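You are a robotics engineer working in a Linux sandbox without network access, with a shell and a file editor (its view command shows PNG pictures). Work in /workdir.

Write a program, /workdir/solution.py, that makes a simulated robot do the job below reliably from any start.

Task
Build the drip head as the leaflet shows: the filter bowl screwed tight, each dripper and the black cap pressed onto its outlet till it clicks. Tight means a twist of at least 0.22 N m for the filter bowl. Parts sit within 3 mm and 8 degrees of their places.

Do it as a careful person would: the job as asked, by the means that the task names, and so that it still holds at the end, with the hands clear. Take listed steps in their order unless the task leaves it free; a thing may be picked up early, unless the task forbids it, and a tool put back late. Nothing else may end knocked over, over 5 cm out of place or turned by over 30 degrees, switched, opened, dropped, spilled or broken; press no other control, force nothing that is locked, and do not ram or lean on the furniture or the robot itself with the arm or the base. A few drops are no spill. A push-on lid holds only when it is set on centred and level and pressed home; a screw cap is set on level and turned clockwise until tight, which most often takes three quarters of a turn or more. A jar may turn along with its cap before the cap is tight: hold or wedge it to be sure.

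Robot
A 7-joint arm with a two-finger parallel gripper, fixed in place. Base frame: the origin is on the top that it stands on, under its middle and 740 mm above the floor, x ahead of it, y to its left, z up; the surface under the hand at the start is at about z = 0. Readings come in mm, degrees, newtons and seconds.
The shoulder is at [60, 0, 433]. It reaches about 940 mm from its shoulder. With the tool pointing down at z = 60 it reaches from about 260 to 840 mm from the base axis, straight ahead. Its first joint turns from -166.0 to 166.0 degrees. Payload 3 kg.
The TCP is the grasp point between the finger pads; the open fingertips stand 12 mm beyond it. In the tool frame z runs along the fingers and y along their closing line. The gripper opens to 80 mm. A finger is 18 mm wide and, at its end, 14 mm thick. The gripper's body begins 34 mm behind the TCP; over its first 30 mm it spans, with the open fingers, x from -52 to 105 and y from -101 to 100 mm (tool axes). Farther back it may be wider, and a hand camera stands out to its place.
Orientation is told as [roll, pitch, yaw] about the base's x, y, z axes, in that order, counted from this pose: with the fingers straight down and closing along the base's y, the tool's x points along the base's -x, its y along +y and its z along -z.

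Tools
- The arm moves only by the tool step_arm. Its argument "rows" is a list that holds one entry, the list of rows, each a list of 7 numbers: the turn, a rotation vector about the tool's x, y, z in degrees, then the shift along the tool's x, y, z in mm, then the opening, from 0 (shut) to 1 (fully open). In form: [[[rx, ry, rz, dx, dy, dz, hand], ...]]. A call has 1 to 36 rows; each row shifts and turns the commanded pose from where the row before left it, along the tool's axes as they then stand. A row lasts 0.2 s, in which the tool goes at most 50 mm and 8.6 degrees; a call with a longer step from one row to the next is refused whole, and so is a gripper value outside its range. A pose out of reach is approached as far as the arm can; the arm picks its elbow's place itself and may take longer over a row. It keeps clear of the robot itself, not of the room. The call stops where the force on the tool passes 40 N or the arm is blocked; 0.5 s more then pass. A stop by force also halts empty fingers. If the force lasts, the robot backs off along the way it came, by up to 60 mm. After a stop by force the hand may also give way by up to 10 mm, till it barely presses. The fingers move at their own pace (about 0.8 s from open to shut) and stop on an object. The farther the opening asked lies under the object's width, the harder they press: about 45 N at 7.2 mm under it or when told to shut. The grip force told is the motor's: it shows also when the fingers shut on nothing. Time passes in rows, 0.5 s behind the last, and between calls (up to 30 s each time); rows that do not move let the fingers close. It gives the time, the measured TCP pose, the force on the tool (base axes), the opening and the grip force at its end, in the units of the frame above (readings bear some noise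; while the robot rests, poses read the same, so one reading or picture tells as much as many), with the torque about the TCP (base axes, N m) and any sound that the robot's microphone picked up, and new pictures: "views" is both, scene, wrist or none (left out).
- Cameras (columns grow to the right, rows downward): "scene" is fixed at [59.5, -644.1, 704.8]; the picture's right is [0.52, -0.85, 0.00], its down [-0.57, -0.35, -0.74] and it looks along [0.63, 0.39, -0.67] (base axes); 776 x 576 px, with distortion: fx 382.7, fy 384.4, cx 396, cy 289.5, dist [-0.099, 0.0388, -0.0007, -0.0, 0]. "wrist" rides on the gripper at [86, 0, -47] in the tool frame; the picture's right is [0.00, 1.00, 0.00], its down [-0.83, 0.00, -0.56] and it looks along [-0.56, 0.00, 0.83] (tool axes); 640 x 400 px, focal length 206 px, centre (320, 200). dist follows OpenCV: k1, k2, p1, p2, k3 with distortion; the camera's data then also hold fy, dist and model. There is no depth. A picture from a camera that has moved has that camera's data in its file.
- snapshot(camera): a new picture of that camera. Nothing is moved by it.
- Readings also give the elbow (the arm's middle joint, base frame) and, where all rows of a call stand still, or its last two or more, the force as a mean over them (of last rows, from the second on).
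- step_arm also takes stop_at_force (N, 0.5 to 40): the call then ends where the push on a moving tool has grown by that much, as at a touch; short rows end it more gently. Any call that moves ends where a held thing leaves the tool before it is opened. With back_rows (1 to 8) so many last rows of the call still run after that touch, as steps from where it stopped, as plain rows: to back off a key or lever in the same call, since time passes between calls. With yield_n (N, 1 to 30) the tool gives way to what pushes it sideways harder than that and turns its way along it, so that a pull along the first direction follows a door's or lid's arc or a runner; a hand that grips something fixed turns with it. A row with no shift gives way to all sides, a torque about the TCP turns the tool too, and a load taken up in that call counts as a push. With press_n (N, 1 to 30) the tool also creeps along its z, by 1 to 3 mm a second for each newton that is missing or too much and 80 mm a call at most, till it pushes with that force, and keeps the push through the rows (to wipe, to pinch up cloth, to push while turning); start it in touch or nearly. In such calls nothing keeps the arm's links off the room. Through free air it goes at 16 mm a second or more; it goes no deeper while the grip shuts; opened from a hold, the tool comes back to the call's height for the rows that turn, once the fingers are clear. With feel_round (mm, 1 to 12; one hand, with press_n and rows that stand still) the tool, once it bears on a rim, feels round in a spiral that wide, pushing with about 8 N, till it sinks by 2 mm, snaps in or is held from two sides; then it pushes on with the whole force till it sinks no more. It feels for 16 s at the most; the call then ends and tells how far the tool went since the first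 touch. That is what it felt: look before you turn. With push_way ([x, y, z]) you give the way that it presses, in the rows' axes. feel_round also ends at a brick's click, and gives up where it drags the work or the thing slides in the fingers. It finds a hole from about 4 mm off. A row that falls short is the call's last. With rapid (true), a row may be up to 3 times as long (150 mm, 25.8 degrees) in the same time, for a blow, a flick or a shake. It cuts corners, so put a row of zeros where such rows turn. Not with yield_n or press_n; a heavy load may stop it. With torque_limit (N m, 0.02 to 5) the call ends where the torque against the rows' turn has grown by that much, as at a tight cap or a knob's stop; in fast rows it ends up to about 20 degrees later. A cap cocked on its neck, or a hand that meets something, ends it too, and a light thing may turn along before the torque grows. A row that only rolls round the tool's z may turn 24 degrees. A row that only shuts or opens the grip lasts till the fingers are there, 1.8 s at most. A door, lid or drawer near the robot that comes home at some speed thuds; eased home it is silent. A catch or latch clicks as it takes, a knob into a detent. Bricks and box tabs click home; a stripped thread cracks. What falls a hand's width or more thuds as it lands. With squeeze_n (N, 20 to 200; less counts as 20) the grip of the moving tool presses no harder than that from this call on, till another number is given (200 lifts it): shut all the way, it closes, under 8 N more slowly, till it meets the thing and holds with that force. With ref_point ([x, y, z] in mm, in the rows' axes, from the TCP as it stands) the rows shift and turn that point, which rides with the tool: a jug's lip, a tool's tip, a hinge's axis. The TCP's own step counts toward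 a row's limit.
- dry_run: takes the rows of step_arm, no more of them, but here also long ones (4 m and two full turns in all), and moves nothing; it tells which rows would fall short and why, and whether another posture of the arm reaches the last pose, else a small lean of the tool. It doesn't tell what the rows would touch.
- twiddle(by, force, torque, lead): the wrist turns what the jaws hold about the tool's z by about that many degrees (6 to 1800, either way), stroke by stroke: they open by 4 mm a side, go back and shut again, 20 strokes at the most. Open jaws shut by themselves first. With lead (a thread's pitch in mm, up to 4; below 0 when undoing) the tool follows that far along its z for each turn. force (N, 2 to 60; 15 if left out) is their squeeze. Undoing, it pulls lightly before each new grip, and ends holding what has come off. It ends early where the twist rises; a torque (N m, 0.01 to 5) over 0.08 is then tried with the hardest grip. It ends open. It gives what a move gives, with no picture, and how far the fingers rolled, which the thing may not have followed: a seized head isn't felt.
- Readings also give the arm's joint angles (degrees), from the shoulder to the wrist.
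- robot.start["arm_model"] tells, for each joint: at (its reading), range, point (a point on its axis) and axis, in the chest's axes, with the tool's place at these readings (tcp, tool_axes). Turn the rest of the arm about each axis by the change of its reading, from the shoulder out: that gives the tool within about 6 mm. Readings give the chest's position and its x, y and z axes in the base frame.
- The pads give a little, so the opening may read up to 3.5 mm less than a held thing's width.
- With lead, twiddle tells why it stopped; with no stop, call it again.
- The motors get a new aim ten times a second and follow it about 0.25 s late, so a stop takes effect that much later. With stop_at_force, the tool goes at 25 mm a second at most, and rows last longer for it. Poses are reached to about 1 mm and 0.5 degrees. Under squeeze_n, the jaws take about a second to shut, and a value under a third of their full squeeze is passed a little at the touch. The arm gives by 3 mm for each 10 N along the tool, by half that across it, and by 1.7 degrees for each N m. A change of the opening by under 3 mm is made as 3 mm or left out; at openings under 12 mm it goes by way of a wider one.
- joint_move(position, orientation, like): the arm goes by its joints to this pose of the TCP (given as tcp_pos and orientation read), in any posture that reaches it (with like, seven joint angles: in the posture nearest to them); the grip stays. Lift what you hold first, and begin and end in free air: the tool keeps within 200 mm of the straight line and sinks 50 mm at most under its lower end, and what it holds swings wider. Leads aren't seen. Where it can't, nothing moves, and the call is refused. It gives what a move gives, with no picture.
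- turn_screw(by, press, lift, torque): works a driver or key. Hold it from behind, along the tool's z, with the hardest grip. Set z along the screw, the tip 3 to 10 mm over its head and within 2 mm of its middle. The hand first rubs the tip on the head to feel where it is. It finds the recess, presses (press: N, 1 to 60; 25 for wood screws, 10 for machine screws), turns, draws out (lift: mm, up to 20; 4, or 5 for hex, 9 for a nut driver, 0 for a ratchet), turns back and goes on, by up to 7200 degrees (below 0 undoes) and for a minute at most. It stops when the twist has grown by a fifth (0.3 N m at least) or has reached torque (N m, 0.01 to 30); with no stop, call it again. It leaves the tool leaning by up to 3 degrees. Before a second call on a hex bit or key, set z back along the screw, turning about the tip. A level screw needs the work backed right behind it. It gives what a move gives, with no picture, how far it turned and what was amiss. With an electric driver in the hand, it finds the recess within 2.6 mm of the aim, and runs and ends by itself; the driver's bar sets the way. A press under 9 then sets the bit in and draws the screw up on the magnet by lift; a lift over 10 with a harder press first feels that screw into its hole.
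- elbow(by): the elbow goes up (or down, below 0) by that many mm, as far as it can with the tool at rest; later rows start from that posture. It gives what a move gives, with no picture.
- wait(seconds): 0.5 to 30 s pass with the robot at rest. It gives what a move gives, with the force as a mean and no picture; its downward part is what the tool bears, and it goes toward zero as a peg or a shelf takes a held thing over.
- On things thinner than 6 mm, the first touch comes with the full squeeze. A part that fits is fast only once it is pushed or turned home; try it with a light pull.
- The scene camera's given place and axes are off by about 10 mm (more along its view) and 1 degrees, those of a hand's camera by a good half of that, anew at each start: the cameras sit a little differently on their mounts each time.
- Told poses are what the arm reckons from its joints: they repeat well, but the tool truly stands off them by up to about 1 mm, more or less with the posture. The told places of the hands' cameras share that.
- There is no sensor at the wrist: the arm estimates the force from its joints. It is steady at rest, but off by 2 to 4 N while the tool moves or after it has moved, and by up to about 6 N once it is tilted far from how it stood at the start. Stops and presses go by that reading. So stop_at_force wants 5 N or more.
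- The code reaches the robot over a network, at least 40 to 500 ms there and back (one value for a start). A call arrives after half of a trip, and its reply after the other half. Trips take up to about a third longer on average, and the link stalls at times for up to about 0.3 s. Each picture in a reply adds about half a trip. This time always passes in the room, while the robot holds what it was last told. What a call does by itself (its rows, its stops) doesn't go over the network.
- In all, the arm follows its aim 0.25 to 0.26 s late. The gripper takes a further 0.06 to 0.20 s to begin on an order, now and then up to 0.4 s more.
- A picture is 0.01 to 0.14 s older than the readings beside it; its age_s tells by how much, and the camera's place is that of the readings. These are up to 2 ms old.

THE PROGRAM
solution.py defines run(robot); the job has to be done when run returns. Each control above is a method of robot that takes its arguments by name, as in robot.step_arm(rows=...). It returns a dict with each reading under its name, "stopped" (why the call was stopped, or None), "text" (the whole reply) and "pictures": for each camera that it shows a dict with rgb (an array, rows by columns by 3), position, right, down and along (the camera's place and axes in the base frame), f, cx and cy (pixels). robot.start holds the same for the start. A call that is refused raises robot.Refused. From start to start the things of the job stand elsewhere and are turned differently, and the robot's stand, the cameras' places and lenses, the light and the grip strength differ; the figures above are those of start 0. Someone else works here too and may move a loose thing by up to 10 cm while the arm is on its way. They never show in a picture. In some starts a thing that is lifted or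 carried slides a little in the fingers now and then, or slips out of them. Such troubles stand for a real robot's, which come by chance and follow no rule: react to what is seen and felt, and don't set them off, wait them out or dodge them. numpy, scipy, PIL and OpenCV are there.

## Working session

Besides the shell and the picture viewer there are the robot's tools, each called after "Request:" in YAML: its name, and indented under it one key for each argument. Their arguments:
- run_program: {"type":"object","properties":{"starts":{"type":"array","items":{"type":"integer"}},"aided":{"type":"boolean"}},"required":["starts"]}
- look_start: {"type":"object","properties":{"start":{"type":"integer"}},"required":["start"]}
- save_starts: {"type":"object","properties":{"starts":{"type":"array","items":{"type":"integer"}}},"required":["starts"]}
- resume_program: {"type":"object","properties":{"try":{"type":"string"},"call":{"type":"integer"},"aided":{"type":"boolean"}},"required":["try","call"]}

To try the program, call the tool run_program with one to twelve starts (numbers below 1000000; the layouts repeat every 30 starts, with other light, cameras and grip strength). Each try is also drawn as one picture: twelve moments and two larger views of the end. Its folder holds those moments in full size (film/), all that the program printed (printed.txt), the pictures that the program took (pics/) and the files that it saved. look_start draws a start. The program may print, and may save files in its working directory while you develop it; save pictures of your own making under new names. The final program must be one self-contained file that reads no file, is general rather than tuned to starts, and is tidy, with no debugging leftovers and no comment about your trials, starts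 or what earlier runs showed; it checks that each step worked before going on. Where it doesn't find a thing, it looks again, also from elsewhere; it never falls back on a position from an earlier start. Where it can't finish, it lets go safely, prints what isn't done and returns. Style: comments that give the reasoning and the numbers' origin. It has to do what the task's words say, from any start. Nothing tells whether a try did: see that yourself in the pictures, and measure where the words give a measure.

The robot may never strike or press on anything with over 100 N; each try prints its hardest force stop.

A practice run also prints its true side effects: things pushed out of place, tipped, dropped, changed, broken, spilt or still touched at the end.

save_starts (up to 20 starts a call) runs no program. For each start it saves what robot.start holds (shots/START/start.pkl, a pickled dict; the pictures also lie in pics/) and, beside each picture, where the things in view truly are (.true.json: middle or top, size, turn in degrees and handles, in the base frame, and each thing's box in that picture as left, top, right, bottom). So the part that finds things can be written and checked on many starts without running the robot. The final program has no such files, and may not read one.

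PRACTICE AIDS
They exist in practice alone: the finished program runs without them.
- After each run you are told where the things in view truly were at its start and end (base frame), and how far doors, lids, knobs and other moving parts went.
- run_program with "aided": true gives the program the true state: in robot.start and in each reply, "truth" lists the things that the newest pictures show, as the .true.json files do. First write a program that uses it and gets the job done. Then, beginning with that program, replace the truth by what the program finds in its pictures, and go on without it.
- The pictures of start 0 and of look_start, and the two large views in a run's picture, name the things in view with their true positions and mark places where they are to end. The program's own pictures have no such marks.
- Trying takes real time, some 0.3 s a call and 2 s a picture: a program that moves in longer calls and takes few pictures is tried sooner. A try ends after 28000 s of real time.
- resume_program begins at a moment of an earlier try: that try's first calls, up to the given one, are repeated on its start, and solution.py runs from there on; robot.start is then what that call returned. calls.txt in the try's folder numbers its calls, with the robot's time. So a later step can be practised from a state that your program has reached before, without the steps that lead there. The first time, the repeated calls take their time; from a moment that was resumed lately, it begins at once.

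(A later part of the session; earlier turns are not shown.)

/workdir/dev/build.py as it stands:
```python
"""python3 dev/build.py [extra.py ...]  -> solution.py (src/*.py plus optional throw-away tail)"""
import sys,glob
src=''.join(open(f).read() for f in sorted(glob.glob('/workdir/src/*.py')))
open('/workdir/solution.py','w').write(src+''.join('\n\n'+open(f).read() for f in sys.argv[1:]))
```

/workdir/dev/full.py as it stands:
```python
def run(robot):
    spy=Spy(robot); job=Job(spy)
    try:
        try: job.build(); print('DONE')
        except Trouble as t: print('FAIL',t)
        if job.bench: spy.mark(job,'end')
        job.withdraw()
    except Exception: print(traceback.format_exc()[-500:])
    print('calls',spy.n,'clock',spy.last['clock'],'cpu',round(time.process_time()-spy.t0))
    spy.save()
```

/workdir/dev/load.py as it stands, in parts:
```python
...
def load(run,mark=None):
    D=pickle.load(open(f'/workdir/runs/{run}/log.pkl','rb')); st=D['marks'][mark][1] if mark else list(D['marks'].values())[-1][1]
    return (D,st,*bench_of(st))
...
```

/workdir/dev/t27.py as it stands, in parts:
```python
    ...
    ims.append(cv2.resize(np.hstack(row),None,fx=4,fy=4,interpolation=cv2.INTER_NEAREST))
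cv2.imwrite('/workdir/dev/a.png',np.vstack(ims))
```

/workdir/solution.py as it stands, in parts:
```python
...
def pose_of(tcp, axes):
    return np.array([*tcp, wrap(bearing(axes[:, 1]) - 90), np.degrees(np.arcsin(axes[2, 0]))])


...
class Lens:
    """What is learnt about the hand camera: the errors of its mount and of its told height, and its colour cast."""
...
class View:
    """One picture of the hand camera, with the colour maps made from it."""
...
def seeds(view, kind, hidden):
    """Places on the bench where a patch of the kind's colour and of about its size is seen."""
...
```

Request:
run_program:
  starts: [106,107,108,109,110,111,112,113,114,115,116,117]

```text
start 106: the program ran to its end; ended at 1029 s after 571 calls; force stops 0; side effects: none; picture: runs/057_start106/film.png
truly, at the start (base frame, mm): filter screen middle [852.0, 84.0, 31.0], turned -17.0 degrees; rubber gasket middle [824.0, -128.0, 12.0], turned 85.0 degrees; filter bowl middle [739.0, -104.0, 27.0], turned -29.0 degrees; blue dripper middle [760.0, 331.0, 10.0], turned -118.0 degrees; red dripper middle [742.0, -187.0, 10.0], turned 43.0 degrees; blanking cap middle [761.0, 36.0, 10.0], turned 139.0 degrees; yellow dripper middle [663.0, -112.0, 10.0], turned 175.0 degrees; red dripper middle [774.0, 207.0, 10.0], turned -180.0 degrees; green dripper middle [849.0, 188.0, 10.0], turned 58.0 degrees
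truly, at the end (base frame, mm): filter bowl middle [648.0, 34.0, 75.0], turned -90.0 degrees; blue dripper middle [655.0, 109.0, 51.0], turned -86.0 degrees; red dripper middle [669.0, 260.0, 51.0], turned -110.0 degrees; blanking cap middle [662.0, 185.0, 46.0], turned 134.0 degrees; yellow dripper middle [665.0, 222.0, 51.0], turned -130.0 degrees; red dripper middle [658.0, 147.0, 51.0], turned -65.0 degrees; green dripper middle [672.0, 298.0, 51.0], turned -147.0 degrees; leaflet middle [510.0, 149.0, 133.0], turned 85.0 degrees; long axle sleeve middle [805.0, 437.0, 19.0], turned 85.0 degrees; short collar middle [811.0, 501.0, 6.0], turned 85.0 degrees; nylon sheave middle [881.0, 445.0, 8.0], turned 85.0 degrees; short collar middle [816.0, 556.0, 6.0], turned 85.0 degrees; nylon sheave middle [890.0, 534.0, 8.0], turned 85.0 degrees; leaflet middle [503.0, 685.0, 133.0], turned 85.0 degrees; cap nut middle [903.0, 628.0, 11.0], turned 85.0 degrees; cap nut middle [846.0, 664.0, 11.0], turned 85.0 degrees
The drip head is built.

start 107: the program ran to its end; ended at 897 s after 517 calls; force stops 0; side effects: none; picture: runs/057_start107/film.png
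truly, at the start (base frame, mm): filter screen middle [691.0, 220.0, 31.0], turned 92.0 degrees; rubber gasket middle [760.0, -64.0, 12.0], turned 93.0 degrees; filter bowl middle [693.0, 47.0, 27.0], turned -44.0 degrees; blue dripper middle [656.0, 329.0, 10.0], turned -159.0 degrees; red dripper middle [600.0, -84.0, 10.0], turned 7.0 degrees; blanking cap middle [634.0, 257.0, 10.0], turned 167.0 degrees; yellow dripper middle [599.0, -13.0, 10.0], turned -4.0 degrees; red dripper middle [625.0, 131.0, 10.0], turned -178.0 degrees; green dripper middle [763.0, 289.0, 10.0], turned 24.0 degrees; leaflet middle [400.0, 75.0, 133.0], turned 94.0 degrees; ignition lead boot middle [144.0, 202.0, 7.0], turned 93.0 degrees; ignition lead boot middle [147.0, 142.0, 7.0], turned 93.0 degrees; leaflet middle [330.0, 696.0, 133.0], turned 93.0 degrees; long axle sleeve middle [664.0, 492.0, 19.0], turned 93.0 degrees
truly, at the end (base frame, mm): rubber gasket middle [565.0, 72.0, 38.0], turned 95.0 degrees; filter bowl middle [564.0, 72.0, 75.0], turned -84.0 degrees; blue dripper middle [560.0, 146.0, 51.0], turned 112.0 degrees; red dripper middle [553.0, 298.0, 51.0], turned 53.0 degrees; blanking cap middle [556.0, 222.0, 46.0], turned -162.0 degrees; yellow dripper middle [555.0, 260.0, 51.0], turned -87.0 degrees; red dripper middle [558.0, 184.0, 51.0], turned 148.0 degrees; green dripper middle [551.0, 336.0, 51.0], turned -57.0 degrees; long axle sleeve middle [664.0, 492.0, 19.0], turned 93.0 degrees; short collar middle [661.0, 557.0, 6.0], turned 93.0 degrees; nylon sheave middle [738.0, 510.0, 8.0], turned 93.0 degrees; leaflet middle [400.0, 75.0, 133.0], turned 94.0 degrees; short collar middle [658.0, 612.0, 6.0], turned 93.0 degrees; nylon sheave middle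 [734.0, 600.0, 8.0], turned 93.0 degrees; leaflet middle [330.0, 696.0, 133.0], turned 93.0 degrees
The drip head is built.

start 108: the program ran to its end; ended at 712 s after 490 calls; force stops 0; side effects: none; picture: runs/057_start108/film.png
truly, at the start (base frame, mm): filter screen middle [541.0, -75.0, 31.0], turned -130.0 degrees; rubber gasket middle [735.0, -72.0, 12.0], turned 89.0 degrees; filter bowl middle [681.0, 38.0, 27.0], turned -52.0 degrees; blue dripper middle [676.0, 168.0, 10.0], turned 70.0 degrees; red dripper middle [657.0, -100.0, 10.0], turned -56.0 degrees; blanking cap middle [694.0, 360.0, 10.0], turned 59.0 degrees; yellow dripper middle [586.0, 356.0, 10.0], turned 30.0 degrees; red dripper middle [754.0, 252.0, 10.0], turned -112.0 degrees; green dripper middle [751.0, 369.0, 10.0], turned -113.0 degrees; leaflet middle [340.0, 256.0, 133.0], turned 84.0 degrees; long axle sleeve middle [649.0, 491.0, 19.0], turned 92.0 degrees; short collar middle [647.0, 556.0, 6.0], turned 92.0 degrees; nylon sheave middle [723.0, 508.0, 8.0], turned 92.0 degrees; short collar middle [646.0, 611.0, 6.0], turned 92.0 degrees
truly, at the end (base frame, mm): rubber gasket middle [540.0, 74.0, 38.0], turned 76.0 degrees; filter bowl middle [540.0, 73.0, 75.0], turned -74.0 degrees; blue dripper middle [538.0, 148.0, 51.0], turned 83.0 degrees; red dripper middle [534.0, 300.0, 51.0], turned -59.0 degrees; blanking cap middle [536.0, 224.0, 46.0], turned 61.0 degrees; yellow dripper middle [535.0, 262.0, 51.0], turned 91.0 degrees; red dripper middle [537.0, 186.0, 51.0], turned -69.0 degrees; green dripper middle [533.0, 338.0, 51.0], turned -87.0 degrees; leaflet middle [340.0, 256.0, 133.0], turned 84.0 degrees; long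 axle sleeve middle [649.0, 491.0, 19.0], turned 92.0 degrees; short collar middle [647.0, 556.0, 6.0], turned 92.0 degrees; nylon sheave middle [723.0, 508.0, 8.0], turned 92.0 degrees; short collar middle [646.0, 611.0, 6.0], turned 92.0 degrees; nylon sheave middle [721.0, 598.0, 8.0], turned 92.0 degrees; leaflet middle [319.0, 703.0, 133.0], turned 92.0 degrees; cap nut middle [723.0, 693.0, 11.0], turned 92.0 degrees
The drip head is built.

start 109: the program ran to its end; ended at 924 s after 616 calls; force stops 0; side effects: none; picture: runs/057_start109/film.png
truly, at the start (base frame, mm): filter screen middle [612.0, -114.0, 31.0], turned -103.0 degrees; rubber gasket middle [808.0, -151.0, 12.0], turned 86.0 degrees; filter bowl middle [788.0, 25.0, 27.0], turned -41.0 degrees; blue dripper middle [679.0, 132.0, 10.0], turned -16.0 degrees; red dripper middle [583.0, 381.0, 10.0], turned 178.0 degrees; blanking cap middle [696.0, -7.0, 10.0], turned 141.0 degrees; yellow dripper middle [725.0, 282.0, 10.0], turned -16.0 degrees; red dripper middle [704.0, 78.0, 10.0], turned 53.0 degrees; green dripper middle [751.0, 143.0, 10.0], turned 103.0 degrees; leaflet middle [420.0, 86.0, 133.0], turned 73.0 degrees
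truly, at the end (base frame, mm): red dripper middle [644.0, 233.0, 51.0], turned 99.0 degrees; blanking cap middle [639.0, 157.0, 46.0], turned -175.0 degrees; yellow dripper middle [641.0, 195.0, 51.0], turned -160.0 degrees; red dripper middle [636.0, 120.0, 51.0], turned -16.0 degrees; green dripper middle [647.0, 271.0, 51.0], turned -60.0 degrees; long axle sleeve middle [777.0, 413.0, 19.0], turned 86.0 degrees; short collar middle [781.0, 477.0, 6.0], turned 86.0 degrees; leaflet middle [420.0, 86.0, 133.0], turned 73.0 degrees; nylon sheave middle [853.0, 422.0, 8.0], turned 86.0 degrees; short collar middle [785.0, 532.0, 6.0], turned 86.0 degrees; nylon sheave middle [859.0, 512.0, 8.0], turned 86.0 degrees; leaflet middle [469.0, 654.0, 133.0], turned 86.0 degrees; cap nut middle [870.0, 606.0, 11.0], turned 86.0 degrees; cap nut middle [813.0, 641.0, 11.0], turned 86.0 degrees
The drip head is built.

start 110: the program ran to its end; ended at 961 s after 528 calls; force stops 0; side effects: none; picture: runs/057_start110/film.png
truly, at the start (base frame, mm): filter screen middle [340.0, 442.0, 31.0], turned -99.0 degrees; rubber gasket middle [494.0, 468.0, 12.0], turned 131.0 degrees; filter bowl middle [329.0, 560.0, 27.0], turned 87.0 degrees; blue dripper middle [171.0, 608.0, 10.0], turned -167.0 degrees; red dripper middle [456.0, 396.0, 10.0], turned 65.0 degrees; blanking cap middle [396.0, 657.0, 10.0], turned -152.0 degrees; yellow dripper middle [-19.0, 730.0, 10.0], turned -120.0 degrees; red dripper middle [61.0, 714.0, 10.0], turned 157.0 degrees; green dripper middle [182.0, 700.0, 10.0], turned 7.0 degrees; leaflet middle [99.0, 355.0, 133.0], turned 144.0 degrees
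truly, at the end (base frame, mm): filter bowl middle [262.0, 437.0, 75.0], turned -35.0 degrees; blue dripper middle [210.0, 491.0, 51.0], turned 34.0 degrees; red dripper middle [104.0, 600.0, 51.0], turned 100.0 degrees; blanking cap middle [157.0, 546.0, 46.0], turned -152.0 degrees; yellow dripper middle [130.0, 573.0, 51.0], turned 148.0 degrees; red dripper middle [183.0, 519.0, 51.0], turned -164.0 degrees; green dripper middle [77.0, 628.0, 51.0], turned -2.0 degrees; long axle sleeve middle [59.0, 819.0, 19.0], turned 134.0 degrees; leaflet middle [99.0, 355.0, 133.0], turned 144.0 degrees; short collar middle [14.0, 866.0, 6.0], turned 134.0 degrees; nylon sheave middle [103.0, 882.0, 8.0], turned 134.0 degrees; short collar middle [-24.0, 905.0, 6.0], turned 134.0 degrees; nylon sheave middle [40.0, 947.0, 8.0], turned 134.0 degrees; leaflet middle [-326.0, 752.0, 133.0], turned 134.0 degrees; cap nut middle [-22.0, 1018.0, 11.0], turned 134.0 degrees; cap nut middle [-86.0, 998.0, 11.0], turned 134.0 degrees
The drip head is built.

start 111: the program ran to its end; ended at 925 s after 531 calls; force stops 0; side effects: none; picture: runs/057_start111/film.png
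truly, at the start (base frame, mm): filter screen middle [559.0, -141.0, 31.0], turned -163.0 degrees; rubber gasket middle [741.0, -104.0, 12.0], turned 89.0 degrees; filter bowl middle [556.0, -49.0, 27.0], turned 174.0 degrees; blue dripper middle [669.0, -61.0, 10.0], turned 86.0 degrees; red dripper middle [640.0, 396.0, 10.0], turned 179.0 degrees; blanking cap middle [607.0, 36.0, 10.0], turned 23.0 degrees; yellow dripper middle [710.0, 136.0, 10.0], turned -62.0 degrees; red dripper middle [798.0, 92.0, 10.0], turned 16.0 degrees; green dripper middle [739.0, 36.0, 10.0], turned 116.0 degrees; leaflet middle [331.0, 81.0, 133.0], turned 81.0 degrees
truly, at the end (base frame, mm): filter bowl middle [554.0, 44.0, 75.0], turned -94.0 degrees; blue dripper middle [555.0, 119.0, 51.0], turned -121.0 degrees; red dripper middle [557.0, 271.0, 51.0], turned 88.0 degrees; blanking cap middle [556.0, 195.0, 46.0], turned 82.0 degrees; yellow dripper middle [557.0, 233.0, 51.0], turned -43.0 degrees; red dripper middle [555.0, 157.0, 51.0], turned -61.0 degrees; green dripper middle [558.0, 309.0, 51.0], turned 21.0 degrees; long axle sleeve middle [680.0, 457.0, 19.0], turned 89.0 degrees; short collar middle [681.0, 522.0, 6.0], turned 89.0 degrees; nylon sheave middle [755.0, 471.0, 8.0], turned 89.0 degrees; leaflet middle [331.0, 81.0, 133.0], turned 81.0 degrees; short collar middle [682.0, 577.0, 6.0], turned 89.0 degrees; nylon sheave middle [756.0, 561.0, 8.0], turned 89.0 degrees; leaflet middle [360.0, 682.0, 133.0], turned 89.0 degrees; cap nut middle [763.0, 656.0, 11.0], turned 89.0 degrees; cap nut middle [703.0, 687.0, 11.0], turned 89.0 degrees
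The drip head is built.

start 112: the program ran to its end; ended at 1114 s after 736 calls; force stops 0; side effects: dr outlet1 on the floor; picture: runs/057_start112/film.png
truly, at the start (base frame, mm): filter screen middle [678.0, 203.0, 31.0], turned 174.0 degrees; rubber gasket middle [713.0, -18.0, 12.0], turned 90.0 degrees; filter bowl middle [618.0, 40.0, 27.0], turned 57.0 degrees; blue dripper middle [692.0, 97.0, 10.0], turned 48.0 degrees; red dripper middle [553.0, -67.0, 10.0], turned -100.0 degrees; blanking cap middle [616.0, 285.0, 10.0], turned 54.0 degrees; yellow dripper middle [672.0, 455.0, 10.0], turned 8.0 degrees; red dripper middle [693.0, 328.0, 10.0], turned -128.0 degrees; green dripper middle [753.0, 366.0, 10.0], turned -99.0 degrees; leaflet middle [328.0, 157.0, 133.0], turned 75.0 degrees
truly, at the end (base frame, mm): rubber gasket middle [523.0, 128.0, 38.0], turned 91.0 degrees; filter bowl middle [523.0, 127.0, 75.0], turned -158.0 degrees; blue dripper middle [522.0, 202.0, 51.0], turned 60.0 degrees; blanking cap middle [522.0, 278.0, 46.0], turned 25.0 degrees; yellow dripper middle [522.0, 316.0, 51.0], turned -16.0 degrees; red dripper middle [522.0, 240.0, 51.0], turned 13.0 degrees; green dripper middle [753.0, 366.0, 10.0], turned -99.0 degrees; long axle sleeve middle [642.0, 542.0, 19.0], turned 90.0 degrees; nylon sheave middle [717.0, 557.0, 8.0], turned 90.0 degrees; short collar middle [642.0, 607.0, 6.0], turned 90.0 degrees; nylon sheave middle [717.0, 647.0, 8.0], turned 90.0 degrees; short collar middle [642.0, 662.0, 6.0], turned 90.0 degrees; cap nut middle [722.0, 742.0, 11.0], turned 90.0 degrees; cap nut middle [661.0, 772.0, 11.0], turned 90.0 degrees; divider disc middle [706.0, 862.0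, 12.0], turned 90.0 degrees
Stopped: the red part was not found. Not fitted: green, red.

start 113: the program ran to its end; ended at 809 s after 561 calls; force stops 0; side effects: none; picture: runs/057_start113/film.png
truly, at the start (base frame, mm): filter screen middle [702.0, -21.0, 31.0], turned -136.0 degrees; rubber gasket middle [775.0, -1.0, 12.0], turned 92.0 degrees; filter bowl middle [772.0, 360.0, 27.0], turned -11.0 degrees; blue dripper middle [735.0, 241.0, 10.0], turned 177.0 degrees; red dripper middle [563.0, -11.0, 10.0], turned 112.0 degrees; blanking cap middle [672.0, 304.0, 10.0], turned 19.0 degrees; yellow dripper middle [671.0, 116.0, 10.0], turned -157.0 degrees; red dripper middle [665.0, 343.0, 10.0], turned 6.0 degrees; green dripper middle [810.0, 132.0, 10.0], turned 16.0 degrees; leaflet middle [392.0, 225.0, 133.0], turned 95.0 degrees; ignition lead boot middle [159.0, 267.0, 7.0], turned 92.0 degrees; ignition lead boot middle [162.0, 207.0, 7.0], turned 92.0 degrees
truly, at the end (base frame, mm): rubber gasket middle [579.0, 135.0, 38.0], turned 97.0 degrees; filter bowl middle [578.0, 135.0, 75.0], turned -45.0 degrees; blue dripper middle [575.0, 210.0, 51.0], turned 93.0 degrees; red dripper middle [569.0, 362.0, 51.0], turned -139.0 degrees; blanking cap middle [572.0, 286.0, 46.0], turned 48.0 degrees; yellow dripper middle [570.0, 324.0, 51.0], turned -48.0 degrees; red dripper middle [573.0, 248.0, 51.0], turned -87.0 degrees; green dripper middle [567.0, 400.0, 51.0], turned -57.0 degrees; long axle sleeve middle [680.0, 555.0, 19.0], turned 92.0 degrees; leaflet middle [392.0, 225.0, 133.0], turned 95.0 degrees; short collar middle [677.0, 620.0, 6.0], turned 92.0 degrees; nylon sheave middle [754.0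, 573.0, 8.0], turned 92.0 degrees; short collar middle [675.0, 675.0, 6.0], turned 92.0 degrees; nylon sheave middle [751.0, 663.0, 8.0], turned 92.0 degrees; leaflet middle [347.0, 761.0, 133.0], turned 92.0 degrees; cap nut middle [751.0, 758.0, 11.0], turned 92.0 degrees
The drip head is built.

start 114: the program ran to its end; ended at 987 s after 594 calls; force stops 0; side effects: none; picture: runs/057_start114/film.png
truly, at the start (base frame, mm): filter screen middle [640.0, 334.0, 31.0], turned -59.0 degrees; rubber gasket middle [757.0, 43.0, 12.0], turned 97.0 degrees; filter bowl middle [729.0, 119.0, 27.0], turned -42.0 degrees; blue dripper middle [743.0, 369.0, 10.0], turned 113.0 degrees; red dripper middle [675.0, 421.0, 10.0], turned 79.0 degrees; blanking cap middle [648.0, 275.0, 10.0], turned 115.0 degrees; yellow dripper middle [543.0, 516.0, 10.0], turned 20.0 degrees; red dripper middle [594.0, 419.0, 10.0], turned -144.0 degrees; green dripper middle [678.0, 544.0, 10.0], turned 160.0 degrees; leaflet middle [393.0, 260.0, 133.0], turned 101.0 degrees
truly, at the end (base frame, mm): rubber gasket middle [551.0, 166.0, 38.0], turned 72.0 degrees; filter bowl middle [552.0, 166.0, 75.0], turned 178.0 degrees; blue dripper middle [543.0, 240.0, 51.0], turned 80.0 degrees; red dripper middle [539.0, 278.0, 51.0], turned 57.0 degrees; blanking cap middle [535.0, 316.0, 46.0], turned 122.0 degrees; yellow dripper middle [530.0, 353.0, 51.0], turned 85.0 degrees; red dripper middle [526.0, 391.0, 51.0], turned 86.0 degrees; green dripper middle [521.0, 429.0, 51.0], turned 15.0 degrees; leaflet middle [393.0, 260.0, 133.0], turned 101.0 degrees; long axle sleeve middle [624.0, 592.0, 19.0], turned 97.0 degrees; short collar middle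 [616.0, 656.0, 6.0], turned 97.0 degrees; nylon sheave middle [696.0, 615.0, 8.0], turned 97.0 degrees; nylon sheave middle [686.0, 705.0, 8.0], turned 97.0 degrees; leaflet middle [277.0, 773.0, 133.0], turned 97.0 degrees; cap nut middle [680.0, 800.0, 11.0], turned 97.0 degrees
The drip head is built.

start 115: the program ran to its end; ended at 1030 s after 608 calls; force stops 0; side effects: none; picture: runs/057_start115/film.png
truly, at the start (base frame, mm): filter screen middle [177.0, 569.0, 31.0], turned -110.0 degrees; rubber gasket middle [590.0, 527.0, 12.0], turned 139.0 degrees; filter bowl middle [515.0, 427.0, 27.0], turned 123.0 degrees; blue dripper middle [246.0, 665.0, 10.0], turned 126.0 degrees; red dripper middle [396.0, 754.0, 10.0], turned -151.0 degrees; blanking cap middle [350.0, 619.0, 10.0], turned -50.0 degrees; yellow dripper middle [519.0, 558.0, 10.0], turned -99.0 degrees; red dripper middle [48.0, 754.0, 10.0], turned -141.0 degrees; green dripper middle [253.0, 767.0, 10.0], turned -108.0 degrees; leaflet middle [191.0, 353.0, 133.0], turned 139.0 degrees; ignition lead boot middle [17.0, 224.0, 7.0], turned 139.0 degrees
truly, at the end (base frame, mm): rubber gasket middle [356.0, 476.0, 38.0], turned 143.0 degrees; filter bowl middle [356.0, 475.0, 75.0], turned -29.0 degrees; blue dripper middle [300.0, 525.0, 51.0], turned -101.0 degrees; red dripper middle [271.0, 550.0, 51.0], turned -67.0 degrees; blanking cap middle [243.0, 575.0, 46.0], turned -31.0 degrees; yellow dripper middle [214.0, 600.0, 51.0], turned -87.0 degrees; red dripper middle [185.0, 625.0, 51.0], turned -6.0 degrees; green dripper middle [157.0, 650.0, 51.0], turned -28.0 degrees; long axle sleeve middle [123.0, 839.0, 19.0], turned 139.0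 degrees; short collar middle [74.0, 882.0, 6.0], turned 139.0 degrees; nylon sheave middle [161.0, 905.0, 8.0], turned 139.0 degrees; leaflet middle [191.0, 353.0, 133.0], turned 139.0 degrees; short collar middle [32.0, 918.0, 6.0], turned 139.0 degrees; nylon sheave middle [93.0, 964.0, 8.0], turned 139.0 degrees; leaflet middle [-256.0, 740.0, 133.0], turned 139.0 degrees; cap nut middle [25.0, 1031.0, 11.0], turned 139.0 degrees
The drip head is built.

start 116: the program ran to its end; ended at 955 s after 529 calls; force stops 0; side effects: none; picture: runs/057_start116/film.png
truly, at the start (base frame, mm): filter screen middle [714.0, -95.0, 31.0], turned -123.0 degrees; rubber gasket middle [800.0, -61.0, 12.0], turned 96.0 degrees; filter bowl middle [644.0, 327.0, 27.0], turned -34.0 degrees; blue dripper middle [665.0, 213.0, 10.0], turned 109.0 degrees; red dripper middle [743.0, -156.0, 10.0], turned 143.0 degrees; blanking cap middle [745.0, 295.0, 10.0], turned 14.0 degrees; yellow dripper middle [697.0, 427.0, 10.0], turned 77.0 degrees; red dripper middle [730.0, 355.0, 10.0], turned -162.0 degrees; green dripper middle [791.0, 414.0, 10.0], turned 40.0 degrees; leaflet middle [390.0, 58.0, 133.0], turned 82.0 degrees
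truly, at the end (base frame, mm): rubber gasket middle [595.0, 62.0, 38.0], turned 102.0 degrees; filter bowl middle [595.0, 62.0, 75.0], turned -75.0 degrees; blue dripper middle [586.0, 137.0, 51.0], turned 83.0 degrees; red dripper middle [569.0, 288.0, 51.0], turned -158.0 degrees; blanking cap middle [578.0, 212.0, 46.0], turned 5.0 degrees; yellow dripper middle [574.0, 250.0, 51.0], turned -52.0 degrees; red dripper middle [582.0, 174.0, 51.0], turned 114.0 degrees; green dripper middle [565.0, 325.0, 51.0], turned 90.0 degrees; long axle sleeve middle [668.0, 488.0, 19.0], turned 96.0 degrees; short collar middle [660.0, 553.0, 6.0], turned 96.0 degrees; nylon sheave middle [740.0, 511.0, 8.0], turned 96.0 degrees; leaflet middle [390.0, 58.0, 133.0], turned 82.0 degrees; short collar middle [654.0, 607.0, 6.0], turned 96.0 degrees; nylon sheave middle [730.0, 601.0, 8.0], turned 96.0 degrees; leaflet middle [321.0, 670.0, 133.0], turned 96.0 degrees
The drip head is built.

start 117: the program ran to its end; ended at 875 s after 586 calls; force stops 0; side effects: none; picture: runs/057_start117/film.png
truly, at the start (base frame, mm): filter screen middle [749.0, 94.0, 31.0], turned -169.0 degrees; rubber gasket middle [790.0, -10.0, 12.0], turned 90.0 degrees; filter bowl middle [748.0, 305.0, 27.0], turned 84.0 degrees; blue dripper middle [704.0, 148.0, 10.0], turned 82.0 degrees; red dripper middle [757.0, 153.0, 10.0], turned -34.0 degrees; blanking cap middle [667.0, -7.0, 10.0], turned -97.0 degrees; yellow dripper middle [704.0, 378.0, 10.0], turned -169.0 degrees; red dripper middle [810.0, 228.0, 10.0], turned -87.0 degrees; green dripper middle [825.0, 93.0, 10.0], turned 112.0 degrees
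truly, at the end (base frame, mm): rubber gasket middle [602.0, 136.0, 38.0], turned 91.0 degrees; filter bowl middle [601.0, 136.0, 75.0], turned -100.0 degrees; blue dripper middle [601.0, 211.0, 51.0], turned -173.0 degrees; red dripper middle [600.0, 363.0, 51.0], turned 52.0 degrees; blanking cap middle [600.0, 287.0, 46.0], turned -96.0 degrees; yellow dripper middle [600.0, 325.0, 51.0], turned -80.0 degrees; red dripper middle [600.0, 249.0, 51.0], turned -69.0 degrees; green dripper middle [599.0, 401.0, 51.0], turned 30.0 degrees; long axle sleeve middle [719.0, 552.0, 19.0], turned 90.0 degrees; short collar middle [718.0, 617.0, 6.0], turned 90.0 degrees; nylon sheave middle [794.0, 568.0, 8.0], turned 90.0 degrees; leaflet middle [394.0, 149.0, 133.0], turned 83.0 degrees; nylon sheave middle [793.0, 658.0, 8.0], turned 90.0 degrees
The drip head is built.
```

```bash
cd /workdir; grep -E "FAIL|Error" /tmp/s1 /tmp/s2; ls runs/057_start112 runs/057_start112/pics | head -20; ls runs/057_start112/pics | wc -l; grep -n -i -E "left the tool|thud|limit" runs/057_start112/calls.txt | cut -c1-250; head -5 runs/057_start112/calls.txt | cut -c1-250; for s in 106 107 108 109 110 111 113 114 115 116 117; do grep -c "left the tool" runs/057_start$s/calls.txt; done | xargs
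```

```text
/tmp/s1:UnboundLocalError: cannot access local variable 'M' where it is not associated with a value
runs/057_start112:
calls.txt
film
film.png
pics
printed.txt
solution.py

runs/057_start112/pics:
000_scene.json
000_scene.png
000_wrist.json
000_wrist.png
005_wrist.json
005_wrist.png
008_wrist.json
008_wrist.png
010_wrist.json
010_wrist.png
014_wrist.json
436
1 2.0 s step_arm
2 5.0 s joint_move
3 8.0 s joint_move
4 8.2 s snapshot
5 10.8 s joint_move
0 0 0 0 0 0 0 0 0 0 0
```

View /workdir/runs/057_start112/film.png

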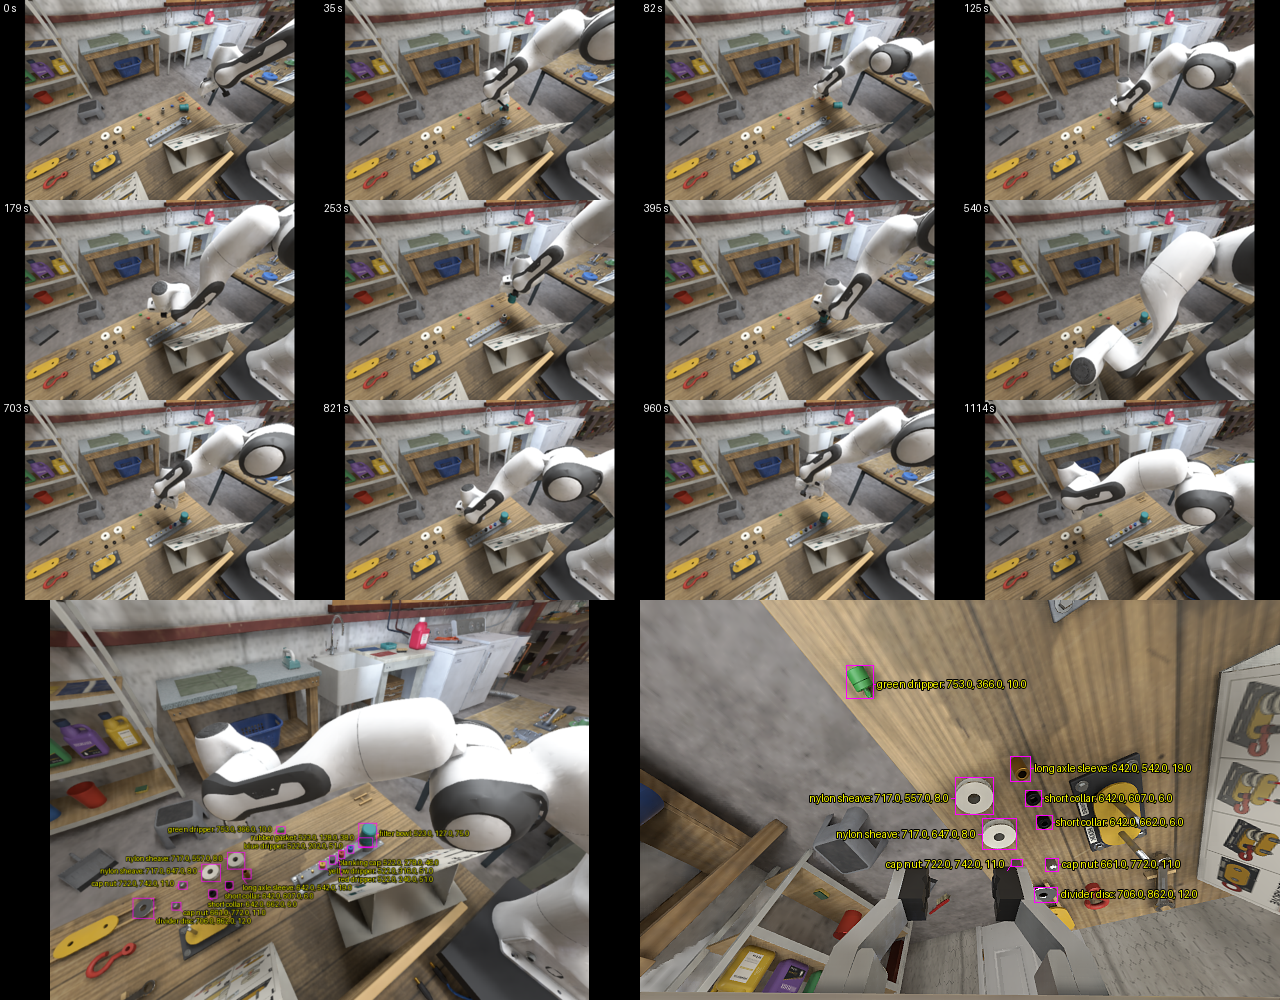

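```bash
cd /workdir; tail -8 /tmp/s1 | cut -c1-160; cat runs/057_start112/pics/005_wrist.json | head -c 600; echo; python3 - <<'EOF'
import glob,json,re
calls=[l.split() for l in open('/workdir/runs/057_start112/calls.txt')]
snaps=[c for c in calls if c[3]=='snapshot']
fs=sorted(glob.glob('/workdir/runs/057_start112/pics/*_wrist.json'))
print(len(fs),len(snaps))
EOF
ls runs/057_start112/pics | grep png | xargs | cut -c1-1500
```

```text
                ~~~~~~~~^^^^^^^^^^^^^
  File "/workdir/dev/sim.py", line 20, in simulate
    b=b or layout(s); m=b.manifold; pose=np.array([*m.to_base([100,-60,200]),m.yaw+90,10]); out=[]; t0=time.time()
           ~~~~~~^^^
  File "/workdir/dev/sim.py", line 12, in layout
    b,_=bench_of(M['step0'][1]); b.seen=b.loose
                 ^
UnboundLocalError: cannot access local variable 'M' where it is not associated with a value
{"position": [633.0, 366.3, 517.8], "right": [0.5025, -0.8646, -0.0005], "down": [-0.8157, -0.4742, 0.3315], "along": [-0.2869, -0.1662, -0.9434], "f": 206.3, "cx": 320.0, "cy": 200.0, "age_s": 0.043}
217 216
000_scene.png 000_wrist.png 005_wrist.png 008_wrist.png 010_wrist.png 014_wrist.png 018_wrist.png 020_wrist.png 023_wrist.png 025_wrist.png 028_wrist.png 030_wrist.png 032_wrist.png 038_wrist.png 041_wrist.png 044_wrist.png 046_wrist.png 049_wrist.png 052_wrist.png 069_wrist.png 072_wrist.png 078_wrist.png 080_wrist.png 087_wrist.png 089_wrist.png 093_wrist.png 106_wrist.png 108_wrist.png 121_wrist.png 123_wrist.png 126_wrist.png 128_wrist.png 131_wrist.png 133_wrist.png 135_wrist.png 139_wrist.png 142_wrist.png 161_wrist.png 163_wrist.png 165_wrist.png 167_wrist.png 169_wrist.png 172_wrist.png 174_wrist.png 177_wrist.png 181_wrist.png 195_wrist.png 197_wrist.png 279_wrist.png 281_wrist.png 283_wrist.png 285_wrist.png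 287_wrist.png 290_wrist.png 292_wrist.png 297_wrist.png 302_wrist.png 318_wrist.png 320_wrist.png 322_wrist.png 324_wrist.png 326_wrist.png 329_wrist.png 332_wrist.png 336_wrist.png 339_wrist.png 354_wrist.png 356_wrist.png 364_wrist.png 366_wrist.png 368_wrist.png 370_wrist.png 376_wrist.png 378_wrist.png 380_wrist.png 382_wrist.png 385_wrist.png 399_wrist.png 401_wrist.png 403_wrist.png 405_wrist.png 407_wrist.png 410_wrist.png 412_wrist.png 414_wrist.png 417_wrist.png 432_wrist.png 434_wrist.png 438_wrist.png 440_wrist.png 442_wrist.png 445_wrist.png 447_wrist.png 449_wrist.png 452_wrist.png 463_wrist.png 465_wrist.png 474_wrist.png 476_wrist.png 478_wrist.png 480_wrist.png 482_wrist.png 485_wrist.png 487_wrist.png 490_wrist.png 494_wrist.png 503_wrist.png 50
```

```bash
cd /workdir; cat > dev/watch.py <<'EOF'
"""python3 dev/watch.py RUN x y lo hi [half]: top-down crops round a bench place from the run's pics"""
import sys,glob,json,cv2,numpy as np
run,x,y,lo,hi=sys.argv[1],*map(float,sys.argv[2:6]); half=float(sys.argv[6]) if len(sys.argv)>6 else 130
ims=[]
for f in sorted(glob.glob(f'/workdir/runs/{run}/pics/*_wrist.json')):
    n=int(f.split('/')[-1].split('_')[0])
    if not lo<=n<=hi: continue
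    j=json.load(open(f)); A=np.array([j['right'],j['down'],j['along']]).T
    u,v=np.meshgrid(np.linspace(half,-half,200),np.linspace(half,-half,200))
    P=(np.dstack([x+v,y+u,0*u+8])-j['position'])@A
    px=P[...,:2]/np.maximum(P[...,2:],1)*j['f']+[j['cx'],j['cy']]
    c=px[100,100]
    if not(0<c[0]<640 and 0<c[1]<400): continue
    im=cv2.remap(cv2.imread(f[:-4]+'png'),np.float32(px[...,0]),np.float32(px[...,1]),cv2.INTER_LINEAR)
    cv2.putText(im,str(n),(3,16),0,.55,(255,0,255),2); ims.append(im); print(n,j['position'],end='; ')
c=7
while len(ims)%c: ims.append(0*ims[0])
cv2.imwrite('/workdir/dev/a.png',np.vstack([np.hstack(ims[i:i+c]) for i in range(0,len(ims),c)]))
EOF
python3 dev/watch.py 057_start112 553 -67 0 200
```

```text
0 [398.3, -1.0, 315.9]; 5 [633.0, 366.3, 517.8]; 8 [648.0, 234.6, 517.9]; 10 [634.5, 386.3, 517.2]; 14 [632.3, 88.4, 517.9]; 23 [667.9, 145.3, 230.7]; 28 [493.1, 165.4, 209.0]; 32 [535.5, 317.8, 210.9]; 38 [627.5, -27.8, 176.7]; 44 [681.6, 226.6, 239.8]; 46 [641.4, -3.6, 239.7]; 49 [711.7, -18.0, 181.2]; 52 [797.5, -18.9, 114.9]; 80 [606.1, 126.7, 135.2]; 87 [607.5, 126.6, 124.9]; 89 [676.9, 201.6, 201.1]; 93 [763.1, 201.6, 137.2]; 106 [607.2, 126.2, 151.5]; 108 [606.3, 125.3, 146.3]; 121 [600.6, -18.9, 197.0]; 123 [502.2, 16.3, 239.4]; 126 [641.9, -4.5, 239.7]; 139 [571.1, -78.9, 197.0]; 142 [568.2, -82.1, 165.0]; 161 [597.4, -13.7, 204.5]; 163 [642.1, -4.8, 239.8]; 165 [501.2, 15.7, 239.7]; 177 [596.8, -13.5, 204.8]; 181 [669.7, -57.6, 145.4]; 
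```

View /workdir/dev/a.png

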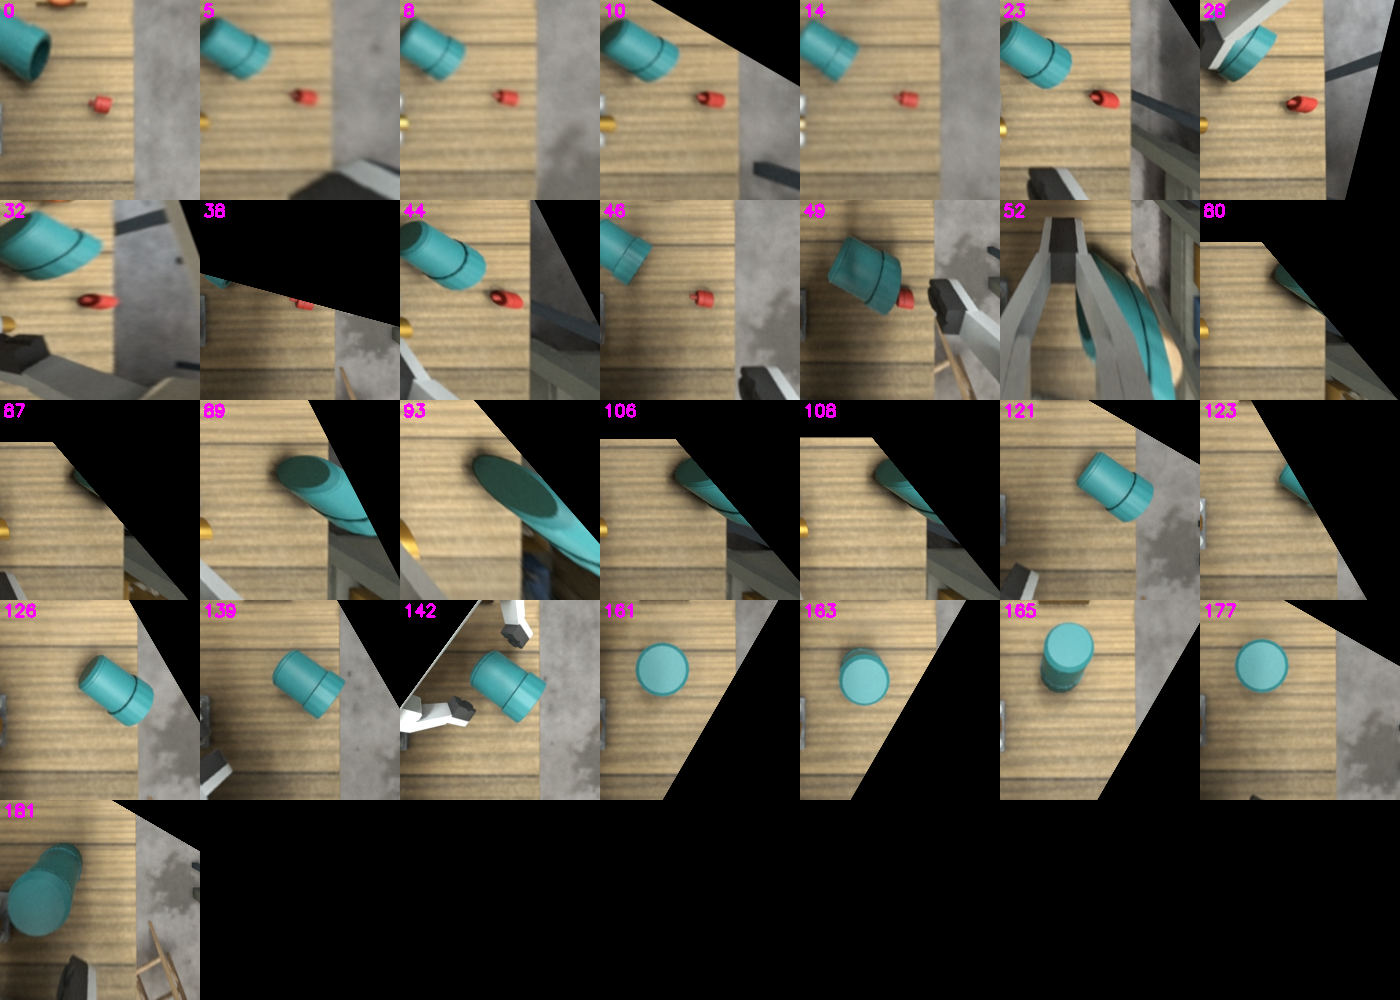

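```bash
cd /workdir; sed -n 42,56p runs/057_start112/calls.txt | xargs -d'\n' printf '%s | '; echo; python3 - <<'EOF'
import sys,json,cv2,numpy as np
sys.path.insert(0,'/workdir')
from solution import *
ims=[]
for n in (44,46,49,52,69,121):
    f=f'/workdir/runs/057_start112/pics/{n:03d}_wrist.'
    j=json.load(open(f+'json')); im=cv2.imread(f+'png'); j['rgb']=im[...,::-1]
    v=View(j,80,Lens())
    print(n,'tcp',pose_of(v.tcp,v.tool_axes).round(),[ (k,[p.round() for p in seeds(v,k,np.zeros(v.size,bool))]) for k in ('bowl','red')])
    cv2.putText(im,str(n),(5,20),0,.7,(255,0,255),2); ims.append(im)
cv2.imwrite('/workdir/dev/a.png',np.vstack([np.hstack(ims[i:i+2]) for i in (0,2)]))
EOF
```

```text
42 74.7 s snapshot | 43 76.1 s step_arm | 44 78.6 s step_arm | 45 79.9 s step_arm | 46 81.6 s step_arm | 47 82.8 s joint_move | 48 83.9 s joint_move | 49 85.0 s joint_move | 50 86.1 s joint_move | 51 87.2 s joint_move | 52 88.3 s joint_move | 53 89.3 s joint_move | 54 90.4 s joint_move | 55 91.3 s joint_move | 56 91.5 s snapshot | 
44 tcp [ 610.  226.  173. -180.   15.] [('bowl', [array([617.,  31.,  35.])]), ('red', [array([693., 321.,  10.]), array([554., -75.,  10.]), array([293.,  52.,  10.])])]
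46 tcp [ 570.   -4.  172. -180.   15.] [('bowl', [array([623.,  38.,  35.])]), ('red', [array([685., 303.,  10.]), array([555., -72.,  10.]), array([307., 116.,  10.]), array([273.,  -7.,  10.])])]
49 tcp [ 640.  -18.  114. -180.   15.] [('bowl', [array([608., -23.,  35.])]), ('red', [array([555., -74.,  10.])])]
52 tcp [711. -19.  68. 180.  -0.] [('bowl', [array([587., -95.,  35.])]), ('red', [])]
69 tcp [521. 126.  74. 180.   0.] [('bowl', []), ('red', [array([191.,  62.,  10.]), array([ 153., -110.,   10.])])]
121 tcp [539.  17. 130. 150.  15.] [('bowl', [array([574., -80.,  35.])]), ('red', [array([680., 298.,  10.]), array([259.,  -3.,  10.]), array([298., 128.,  10.])])]
```

```bash
cd /workdir; rm -rf dev/src_057; cp -r src dev/src_057; python3 dev/build.py dev/dbg.py dev/full.py; df -h /workdir | tail -1
```

```text
/dev/vda        252G   18G   64G  22% /
```

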